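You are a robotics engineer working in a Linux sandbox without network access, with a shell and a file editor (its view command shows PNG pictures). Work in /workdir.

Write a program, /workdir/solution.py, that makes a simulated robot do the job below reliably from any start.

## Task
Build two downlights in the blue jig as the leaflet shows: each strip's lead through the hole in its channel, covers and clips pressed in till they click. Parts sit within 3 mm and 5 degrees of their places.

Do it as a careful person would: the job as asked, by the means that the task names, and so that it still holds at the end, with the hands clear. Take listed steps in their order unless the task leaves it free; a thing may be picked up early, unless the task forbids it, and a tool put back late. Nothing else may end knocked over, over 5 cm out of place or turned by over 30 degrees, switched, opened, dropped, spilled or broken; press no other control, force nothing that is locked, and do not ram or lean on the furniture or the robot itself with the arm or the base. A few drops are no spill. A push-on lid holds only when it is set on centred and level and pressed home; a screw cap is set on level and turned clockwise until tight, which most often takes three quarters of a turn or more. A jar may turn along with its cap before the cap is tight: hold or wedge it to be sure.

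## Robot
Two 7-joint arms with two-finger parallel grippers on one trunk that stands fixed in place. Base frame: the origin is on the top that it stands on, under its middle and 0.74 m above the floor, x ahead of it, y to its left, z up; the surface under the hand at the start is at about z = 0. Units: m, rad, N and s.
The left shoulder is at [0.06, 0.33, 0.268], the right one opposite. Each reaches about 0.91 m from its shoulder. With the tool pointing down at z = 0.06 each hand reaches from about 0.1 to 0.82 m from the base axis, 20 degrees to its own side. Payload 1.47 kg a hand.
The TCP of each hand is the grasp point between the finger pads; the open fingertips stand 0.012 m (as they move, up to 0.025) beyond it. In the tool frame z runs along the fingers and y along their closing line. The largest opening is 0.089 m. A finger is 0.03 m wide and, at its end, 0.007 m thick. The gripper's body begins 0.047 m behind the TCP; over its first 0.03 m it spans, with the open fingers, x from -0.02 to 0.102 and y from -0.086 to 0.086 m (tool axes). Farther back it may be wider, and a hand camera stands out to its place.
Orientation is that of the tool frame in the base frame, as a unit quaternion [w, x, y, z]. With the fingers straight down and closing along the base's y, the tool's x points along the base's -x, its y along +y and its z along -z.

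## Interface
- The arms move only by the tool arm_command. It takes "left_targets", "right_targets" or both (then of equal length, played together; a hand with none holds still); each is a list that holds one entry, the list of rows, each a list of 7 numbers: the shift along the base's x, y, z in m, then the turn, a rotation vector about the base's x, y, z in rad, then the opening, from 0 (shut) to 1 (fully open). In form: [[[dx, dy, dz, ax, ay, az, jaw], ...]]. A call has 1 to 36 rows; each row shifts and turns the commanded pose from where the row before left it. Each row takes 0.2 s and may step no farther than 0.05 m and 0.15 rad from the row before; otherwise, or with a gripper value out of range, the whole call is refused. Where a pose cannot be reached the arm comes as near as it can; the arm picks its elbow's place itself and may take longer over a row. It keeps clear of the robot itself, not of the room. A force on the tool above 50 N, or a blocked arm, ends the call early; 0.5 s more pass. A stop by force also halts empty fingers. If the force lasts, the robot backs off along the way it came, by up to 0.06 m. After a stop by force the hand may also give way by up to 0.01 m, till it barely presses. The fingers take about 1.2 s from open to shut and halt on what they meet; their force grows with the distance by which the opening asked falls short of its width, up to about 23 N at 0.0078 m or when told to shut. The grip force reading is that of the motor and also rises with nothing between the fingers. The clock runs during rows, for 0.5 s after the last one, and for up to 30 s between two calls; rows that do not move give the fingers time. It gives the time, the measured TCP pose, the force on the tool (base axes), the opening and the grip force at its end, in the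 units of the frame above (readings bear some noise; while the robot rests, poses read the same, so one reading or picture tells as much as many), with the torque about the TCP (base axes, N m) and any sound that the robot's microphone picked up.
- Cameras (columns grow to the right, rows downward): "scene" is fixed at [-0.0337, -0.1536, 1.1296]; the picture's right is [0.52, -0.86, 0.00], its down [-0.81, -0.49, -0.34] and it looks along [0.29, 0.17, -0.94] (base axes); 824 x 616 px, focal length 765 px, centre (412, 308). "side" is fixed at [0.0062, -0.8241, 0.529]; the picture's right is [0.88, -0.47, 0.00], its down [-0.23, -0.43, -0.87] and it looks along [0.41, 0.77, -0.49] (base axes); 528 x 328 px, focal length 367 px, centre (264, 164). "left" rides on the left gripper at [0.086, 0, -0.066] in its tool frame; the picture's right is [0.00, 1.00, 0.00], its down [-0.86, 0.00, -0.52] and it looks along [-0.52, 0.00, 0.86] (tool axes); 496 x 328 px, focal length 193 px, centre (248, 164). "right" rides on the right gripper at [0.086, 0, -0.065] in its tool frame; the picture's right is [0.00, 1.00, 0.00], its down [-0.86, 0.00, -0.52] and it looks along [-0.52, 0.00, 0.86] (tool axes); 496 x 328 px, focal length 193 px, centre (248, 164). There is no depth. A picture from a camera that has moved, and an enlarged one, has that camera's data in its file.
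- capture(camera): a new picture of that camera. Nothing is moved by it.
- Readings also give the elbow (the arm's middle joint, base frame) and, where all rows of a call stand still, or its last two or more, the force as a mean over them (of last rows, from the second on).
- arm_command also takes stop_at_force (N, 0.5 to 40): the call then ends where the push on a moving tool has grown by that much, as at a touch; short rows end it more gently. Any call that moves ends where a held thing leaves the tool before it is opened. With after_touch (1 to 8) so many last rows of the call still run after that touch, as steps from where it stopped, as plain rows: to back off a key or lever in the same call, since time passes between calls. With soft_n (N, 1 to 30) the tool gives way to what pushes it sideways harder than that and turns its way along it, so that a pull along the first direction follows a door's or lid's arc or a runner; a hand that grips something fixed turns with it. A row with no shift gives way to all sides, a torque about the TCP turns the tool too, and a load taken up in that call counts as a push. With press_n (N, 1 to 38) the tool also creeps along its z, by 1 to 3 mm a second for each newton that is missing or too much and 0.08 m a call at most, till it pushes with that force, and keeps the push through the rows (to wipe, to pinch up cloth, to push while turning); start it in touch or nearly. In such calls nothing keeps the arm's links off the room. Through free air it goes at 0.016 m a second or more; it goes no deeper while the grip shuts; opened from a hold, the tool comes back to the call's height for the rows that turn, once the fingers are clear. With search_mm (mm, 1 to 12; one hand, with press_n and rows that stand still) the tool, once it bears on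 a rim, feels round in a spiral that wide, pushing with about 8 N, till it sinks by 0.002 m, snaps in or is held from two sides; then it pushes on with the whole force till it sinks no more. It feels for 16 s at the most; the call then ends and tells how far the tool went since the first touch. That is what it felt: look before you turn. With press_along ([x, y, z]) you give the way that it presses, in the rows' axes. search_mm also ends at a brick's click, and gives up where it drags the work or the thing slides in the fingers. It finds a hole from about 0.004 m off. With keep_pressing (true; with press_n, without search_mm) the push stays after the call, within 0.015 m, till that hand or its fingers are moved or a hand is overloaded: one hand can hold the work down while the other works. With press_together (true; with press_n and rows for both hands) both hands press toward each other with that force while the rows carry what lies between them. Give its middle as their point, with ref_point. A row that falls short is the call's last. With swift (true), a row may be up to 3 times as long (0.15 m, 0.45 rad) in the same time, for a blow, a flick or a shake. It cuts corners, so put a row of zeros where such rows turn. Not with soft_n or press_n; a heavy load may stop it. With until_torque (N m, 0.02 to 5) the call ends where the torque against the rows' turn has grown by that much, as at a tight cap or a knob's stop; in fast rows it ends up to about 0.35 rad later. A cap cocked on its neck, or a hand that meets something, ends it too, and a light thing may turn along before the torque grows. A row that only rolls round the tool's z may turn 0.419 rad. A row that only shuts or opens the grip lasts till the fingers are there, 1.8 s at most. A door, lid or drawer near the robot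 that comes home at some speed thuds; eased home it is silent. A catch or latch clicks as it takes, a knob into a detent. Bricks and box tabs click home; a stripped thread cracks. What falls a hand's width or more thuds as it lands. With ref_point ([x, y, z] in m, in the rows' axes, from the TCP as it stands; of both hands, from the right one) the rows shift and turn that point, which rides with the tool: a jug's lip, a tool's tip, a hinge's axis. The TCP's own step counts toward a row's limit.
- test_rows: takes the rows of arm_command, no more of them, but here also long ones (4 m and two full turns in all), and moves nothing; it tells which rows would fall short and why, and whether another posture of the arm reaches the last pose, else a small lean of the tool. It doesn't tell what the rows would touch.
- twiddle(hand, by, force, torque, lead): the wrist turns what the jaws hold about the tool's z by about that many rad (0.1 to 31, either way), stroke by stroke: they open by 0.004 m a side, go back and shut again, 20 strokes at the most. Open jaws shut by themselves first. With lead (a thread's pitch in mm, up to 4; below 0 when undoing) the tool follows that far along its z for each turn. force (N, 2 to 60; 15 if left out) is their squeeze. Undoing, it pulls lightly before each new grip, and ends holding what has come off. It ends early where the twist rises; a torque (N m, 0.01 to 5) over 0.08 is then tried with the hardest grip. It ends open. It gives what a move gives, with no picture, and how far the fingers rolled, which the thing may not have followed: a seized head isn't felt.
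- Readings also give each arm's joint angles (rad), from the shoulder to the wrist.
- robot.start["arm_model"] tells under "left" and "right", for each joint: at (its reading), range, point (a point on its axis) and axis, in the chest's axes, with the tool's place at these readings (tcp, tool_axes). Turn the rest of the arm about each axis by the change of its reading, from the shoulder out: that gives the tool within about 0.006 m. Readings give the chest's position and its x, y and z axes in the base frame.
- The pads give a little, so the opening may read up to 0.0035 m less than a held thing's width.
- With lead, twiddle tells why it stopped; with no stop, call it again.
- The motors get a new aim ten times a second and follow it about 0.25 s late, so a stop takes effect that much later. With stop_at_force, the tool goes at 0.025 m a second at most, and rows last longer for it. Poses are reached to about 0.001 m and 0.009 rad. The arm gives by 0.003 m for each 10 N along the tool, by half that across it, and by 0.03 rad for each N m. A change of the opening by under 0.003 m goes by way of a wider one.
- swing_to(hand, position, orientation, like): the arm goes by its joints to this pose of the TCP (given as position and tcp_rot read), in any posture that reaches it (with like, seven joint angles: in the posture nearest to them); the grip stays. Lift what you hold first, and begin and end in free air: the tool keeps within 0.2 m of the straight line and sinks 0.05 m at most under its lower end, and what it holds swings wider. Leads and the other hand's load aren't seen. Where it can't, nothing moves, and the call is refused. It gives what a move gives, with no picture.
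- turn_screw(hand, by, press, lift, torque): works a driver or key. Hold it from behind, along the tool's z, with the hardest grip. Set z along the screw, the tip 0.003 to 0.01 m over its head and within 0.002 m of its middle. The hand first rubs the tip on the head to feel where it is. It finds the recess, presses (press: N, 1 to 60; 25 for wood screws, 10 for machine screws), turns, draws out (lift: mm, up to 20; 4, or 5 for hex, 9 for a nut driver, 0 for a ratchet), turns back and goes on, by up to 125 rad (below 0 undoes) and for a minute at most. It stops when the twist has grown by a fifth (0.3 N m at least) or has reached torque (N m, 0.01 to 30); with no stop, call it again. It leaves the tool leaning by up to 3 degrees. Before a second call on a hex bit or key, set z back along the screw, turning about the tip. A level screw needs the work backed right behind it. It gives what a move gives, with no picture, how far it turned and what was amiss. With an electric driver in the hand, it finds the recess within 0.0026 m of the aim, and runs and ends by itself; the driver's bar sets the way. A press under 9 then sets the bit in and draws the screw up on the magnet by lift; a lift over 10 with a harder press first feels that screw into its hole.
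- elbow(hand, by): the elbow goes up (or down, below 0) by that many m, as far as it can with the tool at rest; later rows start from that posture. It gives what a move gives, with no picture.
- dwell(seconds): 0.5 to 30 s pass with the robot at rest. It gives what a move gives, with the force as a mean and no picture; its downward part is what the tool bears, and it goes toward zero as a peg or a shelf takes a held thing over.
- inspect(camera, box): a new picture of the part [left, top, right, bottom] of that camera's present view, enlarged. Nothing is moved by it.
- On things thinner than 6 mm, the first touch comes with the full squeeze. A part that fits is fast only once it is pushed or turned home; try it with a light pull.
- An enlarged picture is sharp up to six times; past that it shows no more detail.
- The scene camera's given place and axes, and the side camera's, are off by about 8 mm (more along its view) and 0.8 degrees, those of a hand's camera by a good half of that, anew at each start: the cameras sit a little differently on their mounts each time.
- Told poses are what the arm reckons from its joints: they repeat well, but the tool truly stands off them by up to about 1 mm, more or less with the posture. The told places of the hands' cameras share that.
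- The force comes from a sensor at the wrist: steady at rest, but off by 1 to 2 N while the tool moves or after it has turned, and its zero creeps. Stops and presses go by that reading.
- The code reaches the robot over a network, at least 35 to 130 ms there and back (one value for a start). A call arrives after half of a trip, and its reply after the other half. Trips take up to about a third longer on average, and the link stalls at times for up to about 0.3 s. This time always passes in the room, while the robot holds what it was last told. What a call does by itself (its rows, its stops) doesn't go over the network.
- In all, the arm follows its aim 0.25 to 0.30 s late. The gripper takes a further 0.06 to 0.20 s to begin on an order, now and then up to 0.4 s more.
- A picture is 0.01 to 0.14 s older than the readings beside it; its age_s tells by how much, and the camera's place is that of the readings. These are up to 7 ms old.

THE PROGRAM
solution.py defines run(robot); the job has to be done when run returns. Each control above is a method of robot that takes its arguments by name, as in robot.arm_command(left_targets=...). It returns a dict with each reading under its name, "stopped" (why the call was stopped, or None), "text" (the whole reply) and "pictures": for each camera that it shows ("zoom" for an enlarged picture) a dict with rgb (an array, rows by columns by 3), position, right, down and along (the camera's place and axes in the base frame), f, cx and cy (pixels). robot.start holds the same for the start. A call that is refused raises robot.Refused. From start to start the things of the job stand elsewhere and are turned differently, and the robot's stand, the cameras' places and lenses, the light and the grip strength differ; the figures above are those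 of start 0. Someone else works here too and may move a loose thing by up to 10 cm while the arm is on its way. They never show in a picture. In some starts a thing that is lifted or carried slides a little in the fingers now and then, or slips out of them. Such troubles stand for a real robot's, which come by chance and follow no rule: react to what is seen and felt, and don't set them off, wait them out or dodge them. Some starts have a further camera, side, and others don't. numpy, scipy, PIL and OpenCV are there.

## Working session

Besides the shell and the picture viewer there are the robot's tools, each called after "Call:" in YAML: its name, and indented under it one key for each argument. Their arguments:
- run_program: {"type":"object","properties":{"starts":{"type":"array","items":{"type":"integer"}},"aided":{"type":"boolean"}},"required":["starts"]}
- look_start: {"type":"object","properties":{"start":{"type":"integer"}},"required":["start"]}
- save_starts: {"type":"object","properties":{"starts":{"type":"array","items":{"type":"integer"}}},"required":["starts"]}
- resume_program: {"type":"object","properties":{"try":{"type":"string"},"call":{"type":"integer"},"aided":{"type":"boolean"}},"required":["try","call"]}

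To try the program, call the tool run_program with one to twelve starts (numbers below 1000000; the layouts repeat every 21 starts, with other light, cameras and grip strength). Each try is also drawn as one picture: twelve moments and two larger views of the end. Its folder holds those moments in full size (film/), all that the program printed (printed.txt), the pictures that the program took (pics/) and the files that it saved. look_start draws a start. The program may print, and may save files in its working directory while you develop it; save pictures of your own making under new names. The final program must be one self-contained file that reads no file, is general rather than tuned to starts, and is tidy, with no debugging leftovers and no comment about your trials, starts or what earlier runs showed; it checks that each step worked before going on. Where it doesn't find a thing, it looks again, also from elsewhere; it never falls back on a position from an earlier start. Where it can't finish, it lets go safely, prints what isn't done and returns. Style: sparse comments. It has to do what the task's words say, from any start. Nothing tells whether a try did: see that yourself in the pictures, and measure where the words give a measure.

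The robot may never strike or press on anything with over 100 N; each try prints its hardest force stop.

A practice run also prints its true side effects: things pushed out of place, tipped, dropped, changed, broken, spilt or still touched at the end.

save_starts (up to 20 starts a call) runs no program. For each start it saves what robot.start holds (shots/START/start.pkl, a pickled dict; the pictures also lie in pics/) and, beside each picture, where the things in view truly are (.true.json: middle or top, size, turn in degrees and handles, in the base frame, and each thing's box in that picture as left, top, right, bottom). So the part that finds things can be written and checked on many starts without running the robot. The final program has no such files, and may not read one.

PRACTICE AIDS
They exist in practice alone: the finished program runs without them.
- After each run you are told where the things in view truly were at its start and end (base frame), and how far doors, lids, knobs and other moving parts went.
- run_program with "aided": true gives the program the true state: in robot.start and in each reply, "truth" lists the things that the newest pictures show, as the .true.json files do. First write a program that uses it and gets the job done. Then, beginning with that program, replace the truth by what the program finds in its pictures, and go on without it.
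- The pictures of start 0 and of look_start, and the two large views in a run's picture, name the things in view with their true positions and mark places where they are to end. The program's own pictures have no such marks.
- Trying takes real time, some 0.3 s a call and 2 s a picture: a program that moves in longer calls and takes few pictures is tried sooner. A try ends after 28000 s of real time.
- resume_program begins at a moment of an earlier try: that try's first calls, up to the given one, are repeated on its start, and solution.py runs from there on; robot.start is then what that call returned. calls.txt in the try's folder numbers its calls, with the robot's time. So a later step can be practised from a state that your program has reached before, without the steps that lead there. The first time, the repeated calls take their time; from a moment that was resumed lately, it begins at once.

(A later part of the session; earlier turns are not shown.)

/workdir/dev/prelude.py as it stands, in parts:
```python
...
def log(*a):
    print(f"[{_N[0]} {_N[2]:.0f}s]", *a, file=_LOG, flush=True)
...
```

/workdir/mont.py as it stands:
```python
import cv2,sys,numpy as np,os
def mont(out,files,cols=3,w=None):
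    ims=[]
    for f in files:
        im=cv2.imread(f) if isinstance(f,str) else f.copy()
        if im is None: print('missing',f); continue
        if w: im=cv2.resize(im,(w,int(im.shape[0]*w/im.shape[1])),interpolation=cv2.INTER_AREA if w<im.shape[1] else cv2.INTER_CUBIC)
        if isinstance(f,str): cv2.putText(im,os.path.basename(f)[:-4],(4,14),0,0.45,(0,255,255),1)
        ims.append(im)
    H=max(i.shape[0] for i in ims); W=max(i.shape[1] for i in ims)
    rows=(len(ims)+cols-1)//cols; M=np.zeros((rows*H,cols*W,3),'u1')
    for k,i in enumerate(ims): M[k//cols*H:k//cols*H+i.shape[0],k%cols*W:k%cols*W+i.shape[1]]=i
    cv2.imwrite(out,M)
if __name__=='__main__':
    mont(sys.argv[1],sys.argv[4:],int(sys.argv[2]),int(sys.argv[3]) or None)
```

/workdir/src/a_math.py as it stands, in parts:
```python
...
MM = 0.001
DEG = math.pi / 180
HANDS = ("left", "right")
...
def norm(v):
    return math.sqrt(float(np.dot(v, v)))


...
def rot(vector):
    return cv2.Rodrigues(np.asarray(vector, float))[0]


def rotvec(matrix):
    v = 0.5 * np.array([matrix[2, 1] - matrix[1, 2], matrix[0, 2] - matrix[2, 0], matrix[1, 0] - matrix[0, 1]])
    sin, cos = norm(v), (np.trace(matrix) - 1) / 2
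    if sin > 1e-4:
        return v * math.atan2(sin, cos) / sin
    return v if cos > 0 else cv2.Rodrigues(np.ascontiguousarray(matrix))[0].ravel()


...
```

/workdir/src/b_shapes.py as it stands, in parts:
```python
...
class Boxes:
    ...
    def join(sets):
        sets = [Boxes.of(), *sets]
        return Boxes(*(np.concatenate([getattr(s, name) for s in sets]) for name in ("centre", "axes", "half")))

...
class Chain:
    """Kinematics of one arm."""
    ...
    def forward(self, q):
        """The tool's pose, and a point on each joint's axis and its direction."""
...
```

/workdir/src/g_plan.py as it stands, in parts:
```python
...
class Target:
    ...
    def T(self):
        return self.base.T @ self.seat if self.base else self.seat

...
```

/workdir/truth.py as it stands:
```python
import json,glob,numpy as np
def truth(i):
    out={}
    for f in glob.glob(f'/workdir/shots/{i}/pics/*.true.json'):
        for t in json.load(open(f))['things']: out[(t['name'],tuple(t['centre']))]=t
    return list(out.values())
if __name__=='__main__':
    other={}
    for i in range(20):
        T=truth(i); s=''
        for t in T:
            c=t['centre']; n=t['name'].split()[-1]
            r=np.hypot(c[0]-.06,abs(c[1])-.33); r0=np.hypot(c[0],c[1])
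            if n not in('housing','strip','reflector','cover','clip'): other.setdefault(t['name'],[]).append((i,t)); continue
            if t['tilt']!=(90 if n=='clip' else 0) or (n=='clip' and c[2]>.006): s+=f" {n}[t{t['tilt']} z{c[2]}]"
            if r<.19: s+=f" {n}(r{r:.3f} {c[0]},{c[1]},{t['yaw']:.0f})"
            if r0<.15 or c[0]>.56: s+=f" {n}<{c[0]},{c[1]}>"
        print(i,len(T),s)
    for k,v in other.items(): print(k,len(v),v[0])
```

```bash
cd /workdir && cat src/c_vision.py && cat dev/prelude.py && cat lg.sh
```

```text
# ---------------------------------------------------------------- pictures and outline fitting

class Picture:
    """One picture with its camera's pose, and the gripper's solids that stand in its way."""

    def __init__(self, shot, correction, screen):
        self.rgb = np.ascontiguousarray(shot["rgb"], np.uint8)
        self.f, self.middle = shot["f"], np.array([shot["cx"], shot["cy"]]) - 0.5
        self.size = np.array(self.rgb.shape[1::-1])
        self.told, self.correction = camera_pose(shot), correction
        self.T = self.told @ correction
        self.screen = screen

    @property
    def eye(self):
        return self.T[:3, 3]

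    def local(self, points):
        return (points - self.eye) @ self.T[:3, :3]

    def project(self, points):
        c = self.local(points)
        return c[..., :2] * (self.f / np.maximum(c[..., 2:], 0.005)) + self.middle

    def frames(self, uv, border=2):
        return ((uv >= border) & (uv < self.size - 1 - border)).all(-1)

    def shows(self, points):
        points = np.reshape(points, (-1, 3))
        return self.frames(self.project(points)) & ~self.screen.hide(self.eye, points)

    def rays(self, uv):
        d = (np.asarray(uv) - self.middle) / self.f @ self.T[:3, :2].T + self.T[:3, 2]
        return d / np.linalg.norm(d, axis=-1, keepdims=True)

    def ground(self, uv, height=0.0):
        rays = self.rays(uv)
        return self.eye + rays * (height - self.eye[2]) / np.minimum(rays[..., 2:], -0.01)

    def around(self, points, border):
        """The part of the picture round some points, smoothed."""
        uv = self.project(points)
        low = np.clip(uv.min(0) - border, 0, self.size - 8).astype(int)
        high = np.clip(uv.max(0) + border, low + 8, self.size).astype(int)
        part = copy.copy(self)
        part.rgb = cv2.GaussianBlur(self.rgb[low[1]:high[1], low[0]:high[0]].astype(np.float32), (0, 0), 0.7)
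        part.middle, part.size = self.middle - low, high - low
        return part


def camera_pose(shot):
    u, _, v = np.linalg.svd(np.array([shot["right"], shot["down"], shot["along"]]).T)
    return pose(shot["position"], u @ v)


def sample(image, uv):
    uv = np.asarray(uv, np.float32)
    return cv2.remap(image, uv[..., 0], uv[..., 1], cv2.INTER_LINEAR, borderMode=cv2.BORDER_REPLICATE)


def outline_points(shape, T, picture, screen):
    """Visible points along a shape's outlines; their outward normals in the picture, outline and vote."""
    ends, owner = [], []
    for index, (corners, _, sides) in enumerate(shape.outlines):
        world = apply(T, corners)
        if (sides @ (unit(picture.eye - world[0]) @ T[:3, :3]) < 0.03).any():
            continue
        hull = cv2.convexHull(picture.project(world).astype(np.float32), returnPoints=False).ravel().tolist()
        ends.append(world[[hull, hull[1:] + hull[:1]]])
        owner += [index] * len(hull)
    if not ends:
        return np.empty((0, 3)), np.empty((0, 2)), np.empty(0, int), np.empty(0)
    a, b = np.concatenate(ends, 1)
    run = picture.project(b) - picture.project(a)
    length = np.linalg.norm(run, axis=1) + 1e-9
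    count = np.minimum(length / 6 + 0.65, 40).astype(int)
    edge = np.repeat(np.arange(len(a)), count)
    share = (np.arange(len(edge)) - (np.cumsum(count) - count)[edge] + 0.5) / count[edge]
    points = a[edge] + share[:, None] * (b - a)[edge]
    keep = picture.frames(picture.project(points), 3)
    keep[keep] = ~Boxes.join([screen, shape.core.at(T)]).hide(picture.eye, points[keep])
    edge = edge[keep]
    votes = np.maximum(count[edge], 5) ** -0.5
    return points[keep], (run[:, ::-1] * [1, -1] / length[:, None])[edge], np.array(owner)[edge], votes


def nearest_edges(image, uv, normals, colours, reach):
    """Offset along each normal to the best edge within reach pixels, and that edge's contrast."""
    step = 0.5 if reach < 6 else 1.0
    lag = int(1 / step)
    count = int(reach / step) + 1 + lag
    offsets = np.arange(-count, count + 1) * step
    line = uv[:, None] + offsets[:, None] * normals[:, None]
    aside = 1.2 * normals[:, None, ::-1] * [1, -1]
    profile = (sample(image, line + aside) + sample(image, line - aside)) / 2
    drop = profile[:, :-2 * lag] - profile[:, 2 * lag:]
    contrast = (drop @ colours[:, :, None])[..., 0]
    any_colour = ~colours.any(1)
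    contrast[any_colour] = np.abs(drop[any_colour] @ BRIGHT) + 2 * np.abs(drop[any_colour] @ RED)
    offsets = offsets[lag + 1:-lag - 1]
    before, here, after = contrast[:, :-2], contrast[:, 1:-1], contrast[:, 2:]
    peaks = np.maximum(here, 0) * ((here >= before) & (here > after))
    best = np.arange(len(uv)), np.argmax(peaks * np.exp(-0.7 * (offsets / reach) ** 2), 1)
    shift = 0.5 * (before - after)[best] / np.minimum((before - 2 * here + after)[best], -1e-3)
    return offsets[best[1]] + step * np.clip(shift, -1, 1), peaks[best]


class Fit:
    """A fitted pose; support is the share of the visible outline that lies on an edge."""

    def __init__(self, T, firmness, points):
        def share(chosen, least):
            return sum(hit * vote for hit, vote, _ in chosen) / sum((vote for _, vote, _ in chosen), 1e-9) * min(
                len(chosen) / least, 1)

        self.T, self.firmness, self.count, self.support = T, firmness, len(points), share(points, 25)
        self.belief = min(self.support + 0.2, (self.support + 2 * share([p for p in points if p[2]], 10)) / 3)


def spread(shift, angle):
    """Standard deviations of a pose along and about three axes, from millimetres and degrees."""
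    return np.concatenate([np.ones(3) * shift * MM, np.ones(3) * angle * DEG])


LOOSE = spread(20, 20)
STANDING = spread((20, 20, 0.02), (0.02, 0.02, 20))


def fit_pose(shape, guess, pictures, doubt=LOOSE, reach=0.005, others=Boxes.of(), slack=0.0, axes=np.eye(3)):
    """Moves a guessed pose till the shape's outlines lie on the pictures' edges."""
    colours = np.array([colour for _, colour, _ in shape.outlines], np.float32)
    views = []
    corners = apply(guess, shape.corners)
    for picture in pictures:
        if picture.frames(picture.project(corners)).any():
            scale = picture.f / max(picture.local(guess[:3, 3])[2], 0.03)
            screen = Boxes.join([picture.screen, others]).before(picture.eye, guess[:3, 3], shape.radius + reach)
            views.append((picture.around(corners, 12 + 2.5 * reach * scale), screen, scale))
    T, glare = guess.copy(), 0.2
    stiffness = np.append(1 / doubt, 1 / 0.15) ** 2
    judged = []
    for shrink in (1, 0.7, 0.45, 0.25, 0.12, 0, 0):
        off = np.array([T[:3, 3] - guess[:3, 3], rotvec(T[:3, :3] @ guess[:3, :3].T)]) @ axes
        H, g = np.diag(stiffness), -stiffness * np.append(off, glare - 0.2)
        judged = []
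        for picture, screen, scale in views:
            points, normals, owner, votes = outline_points(shape, T, picture, screen)
            if not len(points):
                continue
            pixels = max(reach * shrink * scale, 2.5 + slack * scale)
            miss, contrast = nearest_edges(picture.rgb, picture.project(points), normals, colours[owner], pixels)
            c = picture.local(points)
            across = np.column_stack([normals, -(normals * c[:, :2]).sum(1) / c[:, 2]]) * (picture.f / c[:, 2:])
            across = across @ picture.T[:3, :3].T @ axes
            J = np.column_stack([across, cross((points - T[:3, 3]) @ axes, across), colours[owner].sum(1)])
            miss = miss - glare * J[:, 6]
            trust = np.clip((contrast - 2) / 10, 0, 1)
            step = np.zeros(7)
            for _ in range(3):
                weight = trust / (1 + ((miss - J @ step) / (0.3 * pixels)) ** 2) ** 2
                own = (J.T * weight) @ J
                step = np.linalg.solve(own + np.diag(stiffness + 0.05 * np.diag(own)), (J.T * weight) @ miss)
            H += own
            g += (J.T * weight) @ miss
            hits = (contrast > 5) & (np.abs(miss) < 1 + slack * scale)
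            judged += zip(hits.tolist(), votes.tolist(), (owner < shape.main).tolist())
        step = np.linalg.solve(H, g)
        T, glare = pose(T[:3, 3] + axes @ step[:3], rot(axes @ step[3:6]) @ T[:3, :3]), glare + step[6]
    return Fit(T, H[:6, :6], judged)


class Plan:
    """A grid over the bench, on which pictures are laid out as seen from straight above."""

    def __init__(self, low, high, cell):
        self.low, self.cell = np.array(low[:2], float), cell
        self.size = tuple(np.maximum(np.ceil((np.array(high[:2]) - self.low) / cell), 1).astype(int).tolist())

    def view(self, picture, height=0.0, image=None):
        steps = np.array([EX * self.cell, EY * self.cell, [*self.low, height] - picture.eye])
        lens = np.array([[picture.f, 0, picture.middle[0]], [0, picture.f, picture.middle[1]], [0, 0, 1]])
        return cv2.warpPerspective(picture.rgb if image is None else image, lens @ (steps @ picture.T[:3, :3]).T,
                                   self.size, flags=cv2.INTER_LINEAR | cv2.WARP_INVERSE_MAP)

    def place(self, cells):
        return self.low + np.asarray(cells) * self.cell

    def cells(self, points):
        return (np.asarray(points)[..., :2] - self.low) / self.cell

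    def rectangle(self, contour):
        """Middle, length, width and direction of the least rectangle round a contour."""
        middle, (a, b), angle = cv2.minAreaRect(contour)
        if a < b:
            a, b, angle = b, a, angle + 90
        return self.place(middle), a * self.cell, b * self.cell, angle * DEG


def tidy_mask(mask, close=0, drop=0):
    mask = mask.astype(np.uint8)
    for operation, size in ((cv2.MORPH_CLOSE, close), (cv2.MORPH_OPEN, drop)):
        if size:
            mask = cv2.morphologyEx(mask, operation, cv2.getStructuringElement(cv2.MORPH_ELLIPSE, (size, size)))
    return mask


def blobs(mask):
    return sorted(cv2.findContours(mask, cv2.RETR_EXTERNAL, cv2.CHAIN_APPROX_SIMPLE)[0], key=cv2.contourArea)[::-1]

# ================= dev only
import os, pickle, time, traceback, io
np.set_printoptions(precision=1, suppress=True, linewidth=200, legacy="1.25")
_LOG = None
_N = [0, 0, 0.0, 0]
MAX_SETBACKS = 7
_SH = {s.name: s for s in (JIG, RACK, HOLDER, LEAFLET, *PARTS)}
def log(*a):
    print(f"[{_N[0]} {_N[2]:.0f}s]", *a, file=_LOG, flush=True)
def qs(q):
    return "q=" + ",".join(f"{v:.2f}" for v in q)
def ps(T):
    return f"{T[:3,3]/MM} yaw {yaw_of(T)/DEG:.1f} tilt {tilt_of(T)/DEG:.1f}"
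def ds(A, B):
    return f"d={(A-B)[:3,3]/MM} r={rotvec(A[:3,:3]@B[:3,:3].T)/DEG}"
class _P(pickle.Pickler):
    def persistent_id(s, o):
        if isinstance(o, Logged): return "robot"
        if isinstance(o, Shape) and o.name in _SH: return o.name
        if isinstance(o, type) and globals().get(o.__name__) is o: return "class " + o.__name__
def _dump(o, f):
    with open(f, "wb") as h: _P(h).dump(o)
def _load(f, robot=None):
    u = pickle.Unpickler(open(f, "rb"))
    u.persistent_load = lambda k: robot if k == "robot" else globals()[k[6:]] if k.startswith("class ") else _SH[k]
    return u.load()
_CELL = [None]
def DEBUG(tag, *a):
    if tag in ("take", "load", "base", "placed", "seen"):
        thing, fit, picture = a[:3]
        _N[1] += 1
        extra = ""
        if tag == "load":
            R = a[3][:3, :3]
            extra = f"tool d={(fit.T-thing.T)[:3,3]@R/MM} r={rotvec(fit.T[:3,:3]@thing.T[:3,:3].T)@R/DEG}"
        log(f"{tag} #{_N[1]} {thing.shape.name} bel {fit.belief:.2f} sup {fit.support:.2f} n {fit.count}", extra or ds(fit.T, thing.T), "" if extra else ps(fit.T))
        _dump(dict(tag=tag, shape=thing.shape, guess=thing.T, T=fit.T, picture=picture, rest=a[3:], things=[t for t in _CELL[0].things if t is not thing]), f"d/{_N[1]}.pkl")
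    elif tag == "plan":
        t, v = a
        log("PLAN", t.shape.name, ps(t.T), v.arm.name, f"cost {v.cost:.1f} width {v.grasp.width/MM:.0f} open {v.opening/MM:.0f} tooltilt {180-tilt_of(v.goal)/DEG:.0f} at {v.grasp.tool[:3,3]/MM}")
    elif tag == "explored":
        c = a[0]
        log("bench", c.low / MM, c.high / MM, [x.correction[:3, 3] / MM for x in c.arms], "missing", [s.name for s in c.missing()])
        for t in c.things: log("   ", t.shape.name, ps(t.T))
    elif tag == "checkpoint":
        _CELL[0] = a[0].cell
        _dump((a[0], a[0].cell.robot.start), f"d/ck{_N[0]}.pkl")
    elif tag == "update":
        _N[1] += 1
        log(f"update #{_N[1]}", len(a[1]), "pictures")
        _dump(dict(things=a[0].things, low=a[0].low, high=a[0].high, pictures=a[1]), f"d/{_N[1]}.pkl")
    elif tag in _SH:
        pass
    else:
        log(tag, *a)
        if tag == "SETBACK":
            _N[3] += 1
            if _N[3] >= MAX_SETBACKS: raise RuntimeError("enough setbacks")
class Logged:
    def __init__(s, r): s.r, s.start, s.Refused = r, r.start, r.Refused
    def __getattr__(s, name):
        def f(**k):
            try: r = getattr(s.r, name)(**k)
            except s.Refused as e:
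                log("  REFUSED", name, str(e)[:100], "to", qs(k.get("like", []))); _N[0] += REFUSED_COUNTS; raise
            _N[0] += 1
            _N[2] = r.get("time_s", _N[2])
            h = k.get("hand") or ("left" if "left_targets" in k else "right" if "right_targets" in k else None)
            heard = [l for l in r["text"].split("\n") if name != "inspect" and not l.startswith(("left", "right", "time_s", "chest", "stopped"))]
            if h:
                o = {a: b for a, b in k.items() if a not in ("hand", "left_targets", "right_targets", "like", "orientation", "position")}
                R = np.zeros((1, 7))
                if name == "arm_command":
                    R = np.array(k[h + "_targets"][0]); o["rows"] = f"{len(R)} {R.sum(0)[:3]/MM} jaw {R[-1,6]*88.9:.1f}"
                log("  .", name[:5], h[0], o or "", np.array(r[h + "_position"]) / MM, "F", np.array(r[h + "_wrist_force"]), f"w {r[h+'_gripper_width']/MM:.1f}", ("STOP " + r["stopped"][11:18] + r["stopped"].split(":")[-1][:45]) if r["stopped"] else "", qs(r[h + "_joint angles"]) if name == "swing_to" or abs(R.sum(0)[:3]).max() > 0.04 else "")
            if heard: log("HEARD", heard, r.get("heard"))
            return r
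        return f
REFUSED_COUNTS = 0
_run = run
def run(robot):
    global _LOG, Cell, Fitter
    _LOG = open("log.txt", "w"); os.makedirs("d", exist_ok=True)
    robot = Logged(robot); t0 = time.time()
    try:
        if RESUME:
            now = robot.start
            fitter, robot.start = _load(RESUME, robot)
            _N[0] = int(RESUME.split("ck")[-1][:-4])
            fresh = Fitter(Cell(robot))
            for old, new in [(fitter, fresh), (fitter.cell, fresh.cell), *zip(fitter.cell.arms, fresh.cell.arms)]:
                for k, v in vars(new).items(): vars(old).setdefault(k, v)
            _CELL[0] = fitter.cell
            Cell.explore = lambda s: None
            if EXPERIMENT: return EXPERIMENT(fitter)
            _C, _F = Cell, Fitter
            def Cell(r):
                global Cell
                Cell = _C; return fitter.cell
            def Fitter(c):
                global Fitter
                Fitter = _F; return fitter
        _run(robot)
    except Exception:
        log(traceback.format_exc()); print(traceback.format_exc()[-90:])
    finally:
        log("END real", round(time.time() - t0), "cpu", round(time.process_time()))
EXPERIMENT = None
#!/bin/bash
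# lg.sh run [from to] : without range, only plans and setbacks
f=/workdir/runs/$1/log.txt
if [ -z "$2" ]; then grep -E 'PLAN|SETBACK|HEARD.*thud|REFUSED|END|missing' $f | sed -E 's/ +/ /g; s/ at \[.*//; s/ open [0-9]+//' | cut -c1-130
else awk -v a=$2 -v b=$3 '{n=substr($1,2)+0} n>=a && n<=b' $f | sed -E "s/ +/ /g; s/'stop_at_force': /F/; s/'rows': //; s/ the force on the tool changed by as much as//; s/ \. arm_c//; s/[{}']//g" | if [ -z "$4" ]; then sed -E 's/ q=.*//'; else cat; fi | cut -c1-170; fi
```

```bash
cd /workdir && ./lg.sh 012_start26 | tail -32; echo; ./lg.sh 012_start28 | tail -28
```

```text
[191 225s] PLAN housing [ 74.5 532.3 -0. ] yaw 32.8 tilt 0.0 left cost 0.6 width 20 tooltilt 0
[215 258s] PLAN strip [519.5 603.6 39.6] yaw 31.1 tilt 0.0 left cost 0.0 width 15 tooltilt 0
[239 293s] PLAN strip [490.5 426.5 53.6] yaw 6.8 tilt 0.0 left cost 0.0 width 15 tooltilt 0
[262 321s] PLAN strip [478.4 521.3 53.7] yaw 7.0 tilt 0.1 left cost 0.0 width 15 tooltilt 0
[285 349s] PLAN strip [519.2 390.5 16. ] yaw 98.1 tilt 82.0 left cost 4.0 width 7 tooltilt 8
[289 355s] SETBACK the strip is not where it was seen
[377 421s] PLAN strip [519.4 390.2 16. ] yaw 98.1 tilt 82.0 left cost 4.4 width 2 tooltilt 14
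[419 486s] PLAN reflector [ 270.6 -162.4 21.5] yaw 143.8 tilt 0.0 left cost 0.1 width 31 tooltilt 0
[447 526s] PLAN reflector [246.6 -54.3 21.5] yaw 148.2 tilt 0.0 left cost 0.1 width 31 tooltilt 0
[470 555s] PLAN reflector [ 271.7 -314.1 21.5] yaw 39.3 tilt 0.0 right cost 0.6 width 31 tooltilt 0
[496 592s] PLAN reflector [106.9 -47.1 21.5] yaw 115.3 tilt 0.0 left cost 4.5 width 31 tooltilt 29
[524 632s] PLAN cover [ 483.2 -249.9 14. ] yaw 21.7 tilt 0.0 right cost 0.0 width 37 tooltilt 0
[550 669s] PLAN cover [ 438. -160.6 14. ] yaw 178.5 tilt 0.0 right cost 0.0 width 37 tooltilt 0
[573 698s] PLAN cover [453.1 -88.1 14. ] yaw 175.5 tilt 0.0 right cost 0.1 width 37 tooltilt 0
[596 730s] PLAN cover [441.7 -24. 14. ] yaw 176.5 tilt 0.0 left cost 0.1 width 37 tooltilt 0
[624 769s] PLAN clip [211.1 278.4 4.5] yaw -50.1 tilt 90.0 left cost 0.9 width 20 tooltilt 48
[635 791s] SETBACK the clip slipped out of its grip
[658 821s] PLAN clip [466.4 26.3 4.5] yaw -153.6 tilt 90.0 right cost 1.1 width 20 tooltilt 0
[683 870s] PLAN clip [460.4 -48.5 4.5] yaw -99.7 tilt 90.0 right cost 0.3 width 20 tooltilt 48
[707 915s] PLAN clip [123.6 101.6 4.5] yaw 114.4 tilt 90.0 left cost 1.3 width 20 tooltilt 0
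[733 974s] PLAN clip [201.2 -29.1 4.5] yaw 151.4 tilt 90.0 left cost 0.4 width 20 tooltilt 69
[757 1014s] PLAN clip [516.5 192.4 6.1] yaw -143.0 tilt 89.1 left cost 1.6 width 20 tooltilt 1
[768 1045s] HEARD ['heard: thud'] thud
[768 1045s] SETBACK the clip slipped out of its grip
[794 1068s] PLAN clip [381.3 -9.6 4.5] yaw -76.6 tilt 90.0 left cost 0.4 width 20 tooltilt 55
[822 1117s] PLAN clip [217. 271.8 10. ] yaw -42.6 tilt 90.0 left cost 5.5 width 5 tooltilt 0
[827 1147s] SETBACK the fingers have no room at the clip
[848 1166s] PLAN clip [395.2 112.2 80.5] yaw 131.8 tilt 91.3 left cost 6.5 width 5 tooltilt 6
[852 1187s] SETBACK the clip is not where it was seen
 DEBUG("SETBACK", setback)
 if _N[3] >= MAX_SETBACKS: raise RuntimeError("enough setbacks")
[854 1190s] END real 1550 cpu 127

[513 636s] PLAN strip [492.8 340.6 53.8] yaw 1.0 tilt 0.2 left cost 0.0 width 15 tooltilt 0
[537 669s] PLAN strip [500.2 482.5 39.6] yaw 17.8 tilt 0.0 left cost 0.0 width 15 tooltilt 0
[560 700s] PLAN strip [493.8 292. 53.6] yaw 1.1 tilt 0.0 left cost 0.0 width 15 tooltilt 0
[583 730s] PLAN strip [472. 220.3 39.6] yaw 82.9 tilt 0.0 left cost 0.1 width 15 tooltilt 0
[606 763s] PLAN reflector [ 391.5 -323.6 21.5] yaw 24.0 tilt 0.0 right cost 0.0 width 31 tooltilt 0
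[633 799s] PLAN reflector [154.9 -83. 21.5] yaw 92.6 tilt 0.0 right cost 0.1 width 31 tooltilt 0
[656 830s] PLAN reflector [ 259.4 -293.9 21.5] yaw 128.8 tilt 0.0 right cost 0.8 width 31 tooltilt 0
[679 862s] PLAN reflector [ 143. -454.3 21.5] yaw 166.4 tilt 0.0 right cost 2.0 width 31 tooltilt 25
[703 896s] PLAN cover [ 319.8 -192.2 14. ] yaw 45.2 tilt 0.0 right cost 0.0 width 37 tooltilt 0
[727 926s] PLAN cover [ 491. -497.1 14. ] yaw 105.8 tilt 0.0 right cost 0.1 width 37 tooltilt 0
[750 958s] PLAN cover [ 377.1 -458.2 14. ] yaw 93.3 tilt 0.0 right cost 0.1 width 37 tooltilt 0
[773 991s] PLAN cover [ 545.2 -331.1 14. ] yaw 86.6 tilt 0.0 right cost 0.2 width 37 tooltilt 0
[797 1025s] PLAN clip [ 409.4 -240. 4.5] yaw 90.9 tilt 90.0 right cost 0.4 width 20 tooltilt 48
[824 1067s] PLAN clip [480. -93.5 4.5] yaw -22.6 tilt 90.0 left cost 1.0 width 20 tooltilt 0
[832 1086s] SETBACK the clip is not where it was seen
[855 1107s] PLAN clip [ 437.8 -178. 4.5] yaw -89.3 tilt 90.0 left cost 1.1 width 20 tooltilt 0
[880 1156s] PLAN clip [ 439.3 -193.7 4.5] yaw 137.0 tilt 90.0 right cost 0.6 width 20 tooltilt 62
[896 1185s] REFUSED swing_to it found no way there; nothing moved to q=0.82,0.32,0.01,2.08,0.68,0.35,0.24
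[897 1186s] REFUSED swing_to it found no way there; nothing moved to q=0.83,0.22,0.02,2.09,0.82,0.34,0.05
[898 1187s] REFUSED swing_to it found no way there; nothing moved to q=0.83,0.16,0.04,2.02,0.94,0.36,-0.13
[898 1187s] SETBACK the right arm found no way
[899 1189s] REFUSED swing_to it found no way there; nothing moved to q=-0.45,0.21,-0.01,2.29,0.92,1.43,-2.57
[900 1192s] REFUSED swing_to it found no way there; nothing moved to q=-0.45,0.21,-0.01,2.29,0.92,1.43,-2.57
[901 1193s] REFUSED swing_to it found no way there; nothing moved to q=0.25,-0.14,0.01,2.36,1.42,0.27,-2.02
[903 1203s] HEARD ['heard: thud'] thud
 DEBUG("SETBACK", setback)
 if _N[3] >= MAX_SETBACKS: raise RuntimeError("enough setbacks")
[907 1212s] END real 1513 cpu 70
```

```bash
cd /workdir && ./lg.sh 012_start26 285 290; ./lg.sh 012_start26 377 419 | grep -v inspect | head -40; echo; ./lg.sh 012_start26 624 637;  ./lg.sh 012_start26 757 770
```

```text
[285 349s] placed #53 strip bel 0.97 sup 0.98 n 140 d=[ 0.9 0.4 -0. ] r=[ 0. -0. -0.1] [331. 132.2 55.5] yaw -0.1 tilt 0.1
[285 349s] PLAN strip [519.2 390.5 16. ] yaw 98.1 tilt 82.0 left cost 4.0 width 7 open 21 tooltilt 8 at [ 0. 23.8 -27. ]
[286 352s] . swing l [489.4 386. 143. ] F [ 0. -0.5 0.1] w 28.4
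[288 355s] l 1 [0. 0. 0.] jaw 21.0 [489.4 386.2 142.9] F [-0.1 -0.2 -0.2] w 20.5 
[289 355s] take #54 strip bel 0.62 sup 0.69 n 180 d=[-0.3 -2.3 -1. ] r=[-0. 0. 0.1] [518.9 388.2 15. ] yaw 98.2 tilt 82.0
[289 355s] SETBACK the strip is not where it was seen
[290 356s] . swing l [521. 434.2 211.8] F [ 0. -0.2 -0.1] w 20.5
[377 421s] update #56 10 pictures
[377 421s] PLAN strip [519.4 390.2 16. ] yaw 98.1 tilt 82.0 left cost 4.4 width 2 open 16 tooltilt 14 at [-60.6 24.3 -0.8]
[378 427s] . swing r [ 270.9 -541.9 360. ] F [-0.6 -0.7 -1. ] w 88.9
[380 430s] . swing l [509.3 326.6 146.3] F [ 0.1 -0.4 -0.1] w 88.9
[382 433s] l 1 [0. 0. 0.] jaw 15.6 [508.7 327.5 145.8] F [ 0. 0.1 -0.3] w 15.5 
[383 433s] take #57 strip bel 0.93 sup 0.78 n 115 d=[-0.5 -2.1 0.9] r=[ 0.7 -0.6 0.1] [518.8 388. 16.9] yaw 98.2 tilt 81.3
[384 437s] l F8, 19 [ 11.3 -0.7 -83.4] jaw 15.6 [521.8 327.8 62.5] F [-0.2 0. 0.1] w 15.5
[385 437s] take #58 strip bel 0.90 sup 0.72 n 235 d=[0.2 0.1 0.6] r=[0.9 0. 0.1] [519. 388.1 17.4] yaw 98.2 tilt 81.2
[386 440s] l F3.5, 8 [ 3.3 0.2 -22.7] jaw 15.6 [523.9 327.5 40.3] F [0. 0.2 0. ] w 15.5 
[387 441s] l 1 [0. 0. 0.] jaw 0.0 [524.1 327.9 40.7] F [-0.3 -0.2 0. ] w 2.2 
[388 442s] l F10, 4 [-3.5 -1.3 18.9] jaw 0.0 [519.9 326.4 59. ] F [-0.2 -0.3 0.3] w 2.2 
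[389 444s] l 7 [-10.8 1.1 86.9] jaw 0.0 [509.6 327.9 146.2] F [0.4 0.1 0.1] w 2.2
[390 444s] load #59 strip bel 0.71 sup 0.80 n 118 tool d=[-0.1 -0.2 0.9] r=[ 0. -14.9 -0.1] 
[391 447s] . swing l [234.5 52.1 219.3] F [ 0. -0.1 0.3] w 2.2
[393 449s] l 5 [ 1. -42.4 -41.8] jaw 0.0 [236.2 10. 178.9] F [ 0.2 -0.2 0.3] w 2.2
[394 453s] . swing r [298.7 -55.6 225.4] F [-0.4 -1.4 -0.3] w 88.9
[396 456s] r 1 [0. 0. 0.] jaw 29.0 [299. -55.9 225.8] F [-0.3 -1.5 -0.3] w 29.2 
[397 456s] take #60 strip bel 0.23 sup 0.21 n 116 d=[ 0.2 0.1 -0.9] r=[ 0. 0. -0.] [300. 0. 170.5] yaw -2.2 tilt 44.9
[398 459s] r F8, 11 [ 0.4 29.6 -28.9] jaw 29.0 [298.9 -26.6 196.7] F [0.4 0. 0.1] w 29.2 
[399 459s] take #61 strip bel 0.31 sup 0.23 n 114 d=[ 0. -0. 0.] r=[-0. -0.1 0. ] [300. 0. 170.5] yaw -2.2 tilt 44.8
[400 461s] r F3.5, 7 [ 0.8 13.2 -12.6] jaw 29.0 [299.6 -13.1 184.1] F [-0.2 0.6 -0.1] w 29.2 
[401 462s] r 1 [0. 0. 0.] jaw 0.0 [299.4 -16.7 179.8] F [ 1.6 -9. -0.7] w 15.8 
[402 463s] l 1 [0. 0. 0.] jaw 13.6 [236.4 10.3 178.2] F [ 0. 0.1 -0.1] w 14.0 
[403 465s] l 6 [-0.9 42.1 41.8] jaw 13.6 [234.6 52. 219.6] F [ 0. -0.2 0.3] w 14.0
[404 468s] . swing l [271.1 542. 360.6] F [0.3 0. 0.3] w 14.0
[406 469s] load #62 strip bel 0.84 sup 0.86 n 127 tool d=[-2.3 0.2 2.5] r=[-0. 0.4 0. ] 
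[407 474s] . swing r [332.6 79.5 175.3] F [-0.8 0.6 -0.6] w 14.8
[409 475s] load #63 strip bel 0.89 sup 0.88 n 128 tool d=[ 0.2 -0.4 0.1] r=[-0. -0. -0.1] 
[410 475s] base #64 housing bel 1.00 sup 1.00 n 242 d=[0. 0.3 0. ] r=[ 0. 0. -0.1] [330.1 106.1 29.9] yaw -0.0 tilt 0.1
[411 478s] r F8, 13 [ -0.1 0.2 -52.9] jaw 0.0 [333. 79.4 122.5] F [-0.1 0.3 -0.7] w 14.8
[412 478s] load #65 strip bel 0.91 sup 0.89 n 129 tool d=[ 0.1 0.1 -0. ] r=[-0. -0. 0.1] 
[413 478s] base #66 housing bel 1.00 sup 1.00 n 239 d=[-0. -0. 0.] r=[ 0. -0. -0.] [330.1 106.1 29.9] yaw -0.1 tilt 0.1
[414 479s] r F8, 1 [-0.5 0.4 -0.1] jaw 0.0 [332. 80.7 122.4] F [-0.2 -0.2 0.2] w 14.8 
[415 482s] r F3.5, 10 [ 0.5 -0.9 -18.4] jaw 0.0 [333.1 79.3 104.3] F [0. 0.2 0.3] w 14.8 
[415 482s] touch [ 0.6 -0.5 0.3] False
[416 483s] r 1 [0. 0. 0.] jaw 29.0 [333.1 79.3 104.2] F [0.1 0.2 0.4] w 28.8 
[417 484s] r F8, 4 [-0.6 0.5 19.8] jaw 29.0 [332.8 80. 124.7] F [ 0. 0.1 -0.2] w 28.8 
[418 486s] r 5 [ 0. -0.1 50.7] jaw 29.0 [332.9 79.5 175.1] F [-0.1 0.1 0. ] w 28.8
[419 486s] placed #67 strip bel 0.98 sup 0.99 n 140 d=[-0.5 -0.5 -0. ] r=[ 0. -0. -0.] [329.6 79.5 55.4] yaw 179.9 tilt 0.1
[419 486s] PLAN reflector [ 270.6 -162.4 21.5] yaw 143.8 tilt 0.0 left cost 0.1 width 31 open 45 tooltilt 0 at [ 0. 0. 18.7]

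[624 769s] placed #131 cover bel 0.92 sup 0.92 n 115 d=[-0.6 0.1 -0. ] r=[0. 0. 0.3] [330.8 261.9 86. ] yaw -179.9 tilt 0.1
[624 769s] PLAN clip [211.1 278.4 4.5] yaw -50.1 tilt 90.0 left cost 0.9 width 20 open 34 tooltilt 48 at [-25.5 0. 11.9]
[625 774s] . swing l [331.3 260.7 213.8] F [-0.5 -0.2 0.3] w 46.1
[626 777s] . swing l [203.4 269.5 144.5] F [-0.8 -0.1 -0.4] w 46.1
[628 779s] l 1 [0. 0. 0.] jaw 34.0 [203.4 269.4 144.6] F [-0.9 -0.1 -0.2] w 33.8 
[629 779s] take #132 clip bel 0.99 sup 0.98 n 93 d=[ 0.2 -0.7 -0. ] r=[ 0. -0. -0.1] [211.3 277.7 4.5] yaw 24.3 tilt 90.0
[630 785s] l F8, 21 [ 0.2 -0.8 -94.9] jaw 34.0 [203.3 269.6 49.8] F [ 0.5 -0.1 0.3] w 33.8
[631 785s] take #133 clip bel 0.98 sup 0.93 n 212 d=[-0.1 -0.3 -0. ] r=[-0. -0. 0.1] [211.2 277.4 4.5] yaw 10.3 tilt 90.0
[632 787s] l F3.5, 7 [ 0.2 -1.4 -19.8] jaw 34.0 [203.8 267.6 30.8] F [0.1 0. 0.1] w 33.8 
[633 788s] l 1 [0. 0. 0.] jaw 0.0 [203.8 267.6 30.8] F [-0.1 0.3 0.1] w 20.2 
[634 790s] l F10, 4 [-0.3 0.6 19.2] jaw 0.0 [203.2 268.8 49.5] F [ 0.5 0. -0.4] w 19.4 
[635 791s] l 7 [ 0.2 0.4 95.5] jaw 0.0 [202.8 268.5 82.2] F [0. 0.4 0.1] w 0.0 STOP row 4 ( the held thing left the tool; the commanded
[635 791s] SETBACK the clip slipped out of its grip
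[636 794s] l F16, 15 [ 0.6 0.9 62.5] jaw 0.0 [202.7 270.1 144.5] F [-0.1 -0.3 -0.2] w 0.0
[757 1014s] placed #162 clip bel 0.99 sup 0.97 n 81 d=[-0.1 0.4 0. ] r=[-0. -0. 0.4] [412.4 236.1 56.2] yaw 0.7 tilt 0.1
[757 1014s] PLAN clip [516.5 192.4 6.1] yaw -143.0 tilt 89.1 left cost 1.6 width 20 open 34 tooltilt 1 at [-22.1 0. -3. ]
[758 1027s] . swing l [520. 193.9 141.5] F [-0.1 -0.4 0.4] w 34.6
[760 1028s] take #163 clip bel 0.96 sup 0.88 n 71 d=[ 0.6 -0.2 -1.6] r=[ 0.7 -0.9 -0.1] [517. 192.1 4.5] yaw 161.7 tilt 90.0
[761 1033s] l F8, 22 [ 0. -1.4 -95.2] jaw 34.0 [520.1 191.9 45.4] F [-0.2 0.3 -0.5] w 34.6
[762 1033s] take #164 clip bel 0.94 sup 0.86 n 156 d=[-0.1 -0.1 -0. ] r=[-0. -0. 0.] [516.9 192. 4.5] yaw 5.4 tilt 90.0
[763 1036s] l F3.5, 7 [ -0.2 0.1 -18.8] jaw 34.0 [519.9 191.8 26.6] F [0.1 0.1 0.4] w 34.6 
[764 1037s] l 1 [0. 0. 0.] jaw 0.0 [520. 191.7 26.7] F [0. 0.1 0.6] w 20.2 
[765 1038s] l F10, 4 [-0.1 0.6 19.9] jaw 0.0 [519.4 192.7 46.6] F [ 0. 0.2 -0.2] w 20.2 
[766 1040s] l 7 [ 0.4 1.3 95.1] jaw 0.0 [519.9 193.9 142.1] F [ 0.2 -0.2 -0.7] w 20.2
[767 1040s] load #165 clip bel 0.95 sup 0.88 n 120 tool d=[ 0. -0. 0.1] r=[-0. 0. 0.] 
[768 1045s] . swing l [342.9 -44.5 141.9] F [ 0.4 -0.1 -0.5] w 0.0 STOP ft hand the held thing left the tool; the commanded
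[768 1045s] HEARD [heard: thud] thud
[768 1045s] SETBACK the clip slipped out of its grip
[770 1049s] . swing l [249.4 -43.6 195.1] F [0.3 0. 0. ] w 0.0
```

```bash
cd /workdir && ./lg.sh 012_start28 880 907 q; grep -n "def stages" -A14 src/b_shapes.py; grep -n "def postures" -A26 src/b_shapes.py
```

```text
[880 1156s] placed #168 clip bel 0.94 sup 0.87 n 108 d=[-0.7 -0.8 -0. ] r=[-0. -0. -0.5] [ 439.3 -193.7 4.5] yaw 137.0 tilt 90.0
[880 1156s] PLAN clip [ 439.3 -193.7 4.5] yaw 137.0 tilt 90.0 right cost 0.6 width 20 open 34 tooltilt 62 at [22.7 0. 18.6]
[881 1161s] . swing l [544.8 248.7 308.7] F [ 0.1 -0.2 -0.1] w 34.5 q=0.19,0.04,-0.03,1.76,0.00,1.34,0.47
[882 1163s] . swing l [304.4 501.4 360.4] F [ 0.2 0.1 -0.1] w 34.5 q=-0.62,-0.60,0.01,2.20,0.01,1.54,-0.01
[884 1166s] . swing r [ 533. -311.9 183.3] F [-0.3 0.9 -0.1] w 88.4 q=0.08,-0.18,-0.02,2.59,0.42,0.21,0.06
[885 1169s] . swing r [ 420.2 -193.3 142.7] F [-0.3 0.6 -0.2] w 88.4 q=0.92,0.25,-0.02,2.98,0.87,-1.13,0.08
[887 1171s] r 1 [0. 0. 0.] jaw 34.0 [ 420.5 -193.4 142.6] F [-0.1 0.7 -0.3] w 33.5 
[888 1171s] take #169 clip bel 1.00 sup 0.99 n 88 d=[ 0.5 0.1 -0. ] r=[0. 0. 0.2] [ 439.8 -193.6 4.5] yaw 20.2 tilt 90.0
[889 1176s] r F8, 22 [ 0.6 -0.2 -95.7] jaw 34.0 [ 420.8 -194.1 46.7] F [-0.1 -0.2 0.1] w 33.5 q=0.86,0.78,-0.05,2.84,0.69,-1.41,0.37
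[890 1176s] take #170 clip bel 0.99 sup 0.98 n 210 d=[ 0.2 -0.2 0. ] r=[-0. -0. 0.] [ 440. -193.8 4.5] yaw 156.5 tilt 90.0
[891 1179s] r F3.5, 7 [ 0.5 0.3 -19.5] jaw 34.0 [ 421. -193.8 27. ] F [ 0.2 0.1 -0.1] w 33.5 
[892 1180s] r 1 [0. 0. 0.] jaw 0.0 [ 421.1 -193.9 27.3] F [ 0.2 -0.1 0. ] w 20.0 
[893 1181s] r F10, 4 [ 0.2 0.1 19.9] jaw 0.0 [ 421.3 -193.8 46.9] F [-0.2 0.2 -0.3] w 20.0 
[894 1183s] r 7 [-0.6 0.2 95.3] jaw 0.0 [ 421. -193.7 141.8] F [ 0.1 0.2 -0.1] w 20.0 q=0.91,0.25,-0.02,2.98,0.86,-1.14,0.08
[895 1183s] load #171 clip bel 0.97 sup 0.96 n 118 tool d=[ 0.2 -0.1 0.2] r=[ 0. 0. -0.] 
[896 1185s] . swing r [ 420.8 -193.4 191.9] F [0. 0.3 0. ] w 20.0 q=0.94,-0.02,0.02,2.97,1.07,-0.98,-0.19
[896 1185s] REFUSED swing_to it found no way there; nothing moved to q=0.82,0.32,0.01,2.08,0.68,0.35,0.24
[897 1186s] . swing r [ 420.7 -193.6 241.6] F [-0.1 0.1 -0.2] w 20.0 q=0.95,-0.24,0.06,2.89,1.32,-0.88,-0.54
[897 1186s] REFUSED swing_to it found no way there; nothing moved to q=0.83,0.22,0.02,2.09,0.82,0.34,0.05
[898 1187s] . swing r [ 420.7 -193.7 292. ] F [0. 0.1 0. ] w 20.0 q=0.91,-0.38,0.11,2.77,1.57,-0.83,-0.89
[898 1187s] REFUSED swing_to it found no way there; nothing moved to q=0.83,0.16,0.04,2.02,0.94,0.36,-0.13
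[898 1187s] SETBACK the right arm found no way
[899 1189s] REFUSED swing_to it found no way there; nothing moved to q=-0.45,0.21,-0.01,2.29,0.92,1.43,-2.57
[900 1192s] . swing r [ 419.8 -193.5 342.5] F [ 0.4 0.3 -0.2] w 20.0 q=0.92,-0.46,0.08,2.60,1.78,-0.85,-1.21
[900 1192s] REFUSED swing_to it found no way there; nothing moved to q=-0.45,0.21,-0.01,2.29,0.92,1.43,-2.57
[901 1193s] . swing r [ 419.9 -193.1 392.3] F [0.2 0. 0. ] w 20.0 q=0.95,-0.49,0.04,2.43,1.92,-0.90,-1.46
[901 1193s] REFUSED swing_to it found no way there; nothing moved to q=0.25,-0.14,0.01,2.36,1.42,0.27,-2.02
[902 1202s] r F3.5, 36 [ 0. 0. -200.] jaw 0.0 [ 419.6 -193.5 190. ] F [0. 0.1 0.1] w 20.0 q=0.82,-0.01,0.15,2.97,1.07,-1.00,-0.18
[903 1203s] r 1 [0. 0. 0.] jaw 34.0 [ 419.6 -193.5 189.9] F [ 0. -0.1 0.2] w 34.5 
[903 1203s] HEARD [heard: thud] thud
[904 1206s] r 13 [ 0. 0. 200.1] jaw 34.0 [ 419.5 -193.8 390.4] F [0.1 0. 0. ] w 34.5 q=0.89,-0.49,0.09,2.44,1.94,-0.87,-1.48
[905 1208s] . swing r [ 553.1 -274.3 497.1] F [0.1 0.1 0.4] w 34.5 q=0.08,-0.55,0.02,2.32,0.96,0.32,-0.73
[906 1211s] . swing r [ 271.6 -541.5 360.3] F [ 0.1 -0.1 0. ] w 34.5 q=-0.78,-0.60,-0.01,2.20,-0.01,1.54,0.01
[907 1212s] Traceback (most recent call last):
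[907 1212s] END real 1513 cpu 70
313:    def stages(self, a, b):
314-        """Splits a swing into parts in which the tool keeps near a straight line."""
315-        shares = np.linspace(0, 1, 7)[:, None]
316-        path = np.array([self.forward(q)[0][:3, 3] for q in a + shares * (b - a)])
317-        stray = np.linalg.norm(path - path[0] - shares * (path[-1] - path[0]), axis=1).max()
318-        if stray < 0.14 and path[:, 2].min() > path[[0, -1], 2].min() - 0.03:
319-            return [b]
320-        return self.stages(a, (a + b) / 2) + self.stages((a + b) / 2, b)
321-
322-    def body(self, q):
323-        """The tool's pose, and spheres (centres, radii) round the links from the shoulder out."""
324-        T, p, a = self.forward(q)
325-        upper, fore = p[2] - p[1], a[4] * np.sign(a[4] @ (p[3] - p[4]))
326-        shoulder, elbow, wrist = a[[1, 3, 5]] * [[1], [-1], [-1]] * self.axes[0, 2]
327-        spheres = [(p[1], 0.064), (p[1] + 0.09 * shoulder, 0.064), (p[1] + 0.09 * shoulder + 0.3 * upper, 0.058),
298:    def postures(self, goal):
299-        """Postures that reach a tool pose, the plain elbow-up one first."""
300-        wrist = goal[:3, 3] - 0.247 * goal[:3, 2] - self.shoulder
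301-        if norm(wrist) > 0.715:
302-            return
303-        bearing = math.atan2(wrist[1], wrist[0]) * self.axes[0, 2]
304-        for swivel, roll in ((0, 0), (0, 1.3), (0, -1.3), (0.7, 0), (-0.7, 0), (1.4, 0), (-1.4, 0), (0, 2.7), (0, -2.7)):
305-            q = np.array([bearing - swivel, -0.3, swivel, 2.3, roll, 1.1 if abs(roll) < 2 else -0.9, 0])
306-            T, _, axes = self.forward(q)
307-            M = T[:3, :3].T @ goal[:3, :3]
308-            q[6] = math.atan2(M[1, 0] - M[0, 1], M[0, 0] + M[1, 1]) * (axes[6] @ T[:3, 2])
309-            q = self.solve(goal, q, swivel)
310-            if q is not None and q[3] > 0.65:
311-                yield q
312-
313-    def stages(self, a, b):
314-        """Splits a swing into parts in which the tool keeps near a straight line."""
315-        shares = np.linspace(0, 1, 7)[:, None]
316-        path = np.array([self.forward(q)[0][:3, 3] for q in a + shares * (b - a)])
317-        stray = np.linalg.norm(path - path[0] - shares * (path[-1] - path[0]), axis=1).max()
318-        if stray < 0.14 and path[:, 2].min() > path[[0, -1], 2].min() - 0.03:
319-            return [b]
320-        return self.stages(a, (a + b) / 2) + self.stages((a + b) / 2, b)
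321-
322-    def body(self, q):
323-        """The tool's pose, and spheres (centres, radii) round the links from the shoulder out."""
324-        T, p, a = self.forward(q)
```

```bash
cd /workdir && cat > dev/t_refused.py <<'E'
exec(open('dev/lib.py').read())
import re, glob, pickle
st = pickle.load(open('shots/0/start.pkl','rb')) if os.path.exists('shots/0/start.pkl') else None
ch = {n[0]: Chain(st, n) for n in HANDS}
rows=[]
for f in sorted(glob.glob('runs/012*/log.txt')):
    q={}; jaw={'l':88,'r':88}; last='l'
    for l in open(f):
        m=re.search(r'\. (swing|arm_c) ([lr]) ',l)
        qq=re.search(r'q=([-\d.,]+)',l)
        qq=np.array(eval(qq.group(1))) if qq else None
        ref='REFUSED' in l
        if m: last=m.group(2)
        if m and m.group(1)=='arm_c': jaw[last]=float(re.search(r'jaw ([\d.]+)',l).group(1))
        if (ref or (m and m.group(1)=='swing')) and last in q:
            a,b=q[last],qq; c=ch[last]
            Ts=[c.forward(a+s*(b-a))[0] for s in np.linspace(0,1,21)]
            P=np.array([T[:3,3] for T in Ts]); S=np.linspace(0,1,21)[:,None]
            stray=np.linalg.norm(P-P[0]-S*(P[-1]-P[0]),axis=1).max(); sink=min(P[0,2],P[-1,2])-P[:,2].min()
            rv=rotvec(Ts[-1][:3,:3]@Ts[0][:3,:3].T)
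            dev=max(norm(rotvec(T[:3,:3]@(rot(rv*s)@Ts[0][:3,:3]).T)) for T,s in zip(Ts,S[:,0]))
            g=[T[2,:3] for T in Ts]; ang=lambda u,v: math.acos(min(1,u@v))
            tip=max(min(ang(x,g[0]),ang(x,g[-1])) for x in g); ex=max(ang(x,g[0]) for x in g)-ang(g[0],g[-1])
            rows.append((ref,jaw[last]==0,f[14:16],l.split()[0],stray/MM,sink/MM,norm(rv)/DEG,dev/DEG,tip/DEG,ang(g[0],g[-1])/DEG,ex/DEG,a[5],b[5]))
        if m and qq is not None: q[last]=qq
fmt=lambda r:' '.join(str(x) if not isinstance(x,float) else f'{x:.1f}' for x in r)
print('ref loaded run call stray sink turn dev tip g01 excess q6a q6b')
for r in rows:
    if r[0]: print(fmt(r))
L=[r for r in rows if not r[0] and r[1]]
for k in (7,8,10):
    print(k); [print(fmt(r)) for r in sorted(L,key=lambda r:-r[k])[:5]]
E
python3 dev/t_refused.py | head -50
```

```text
Traceback (most recent call last):
  File "/workdir/dev/t_refused.py", line 3, in <module>
    st = pickle.load(open('shots/0/start.pkl','rb')) if os.path.exists('shots/0/start.pkl') else None
                                                        ^^
NameError: name 'os' is not defined. Did you mean: 'qs'? Or did you forget to import 'os'?
```

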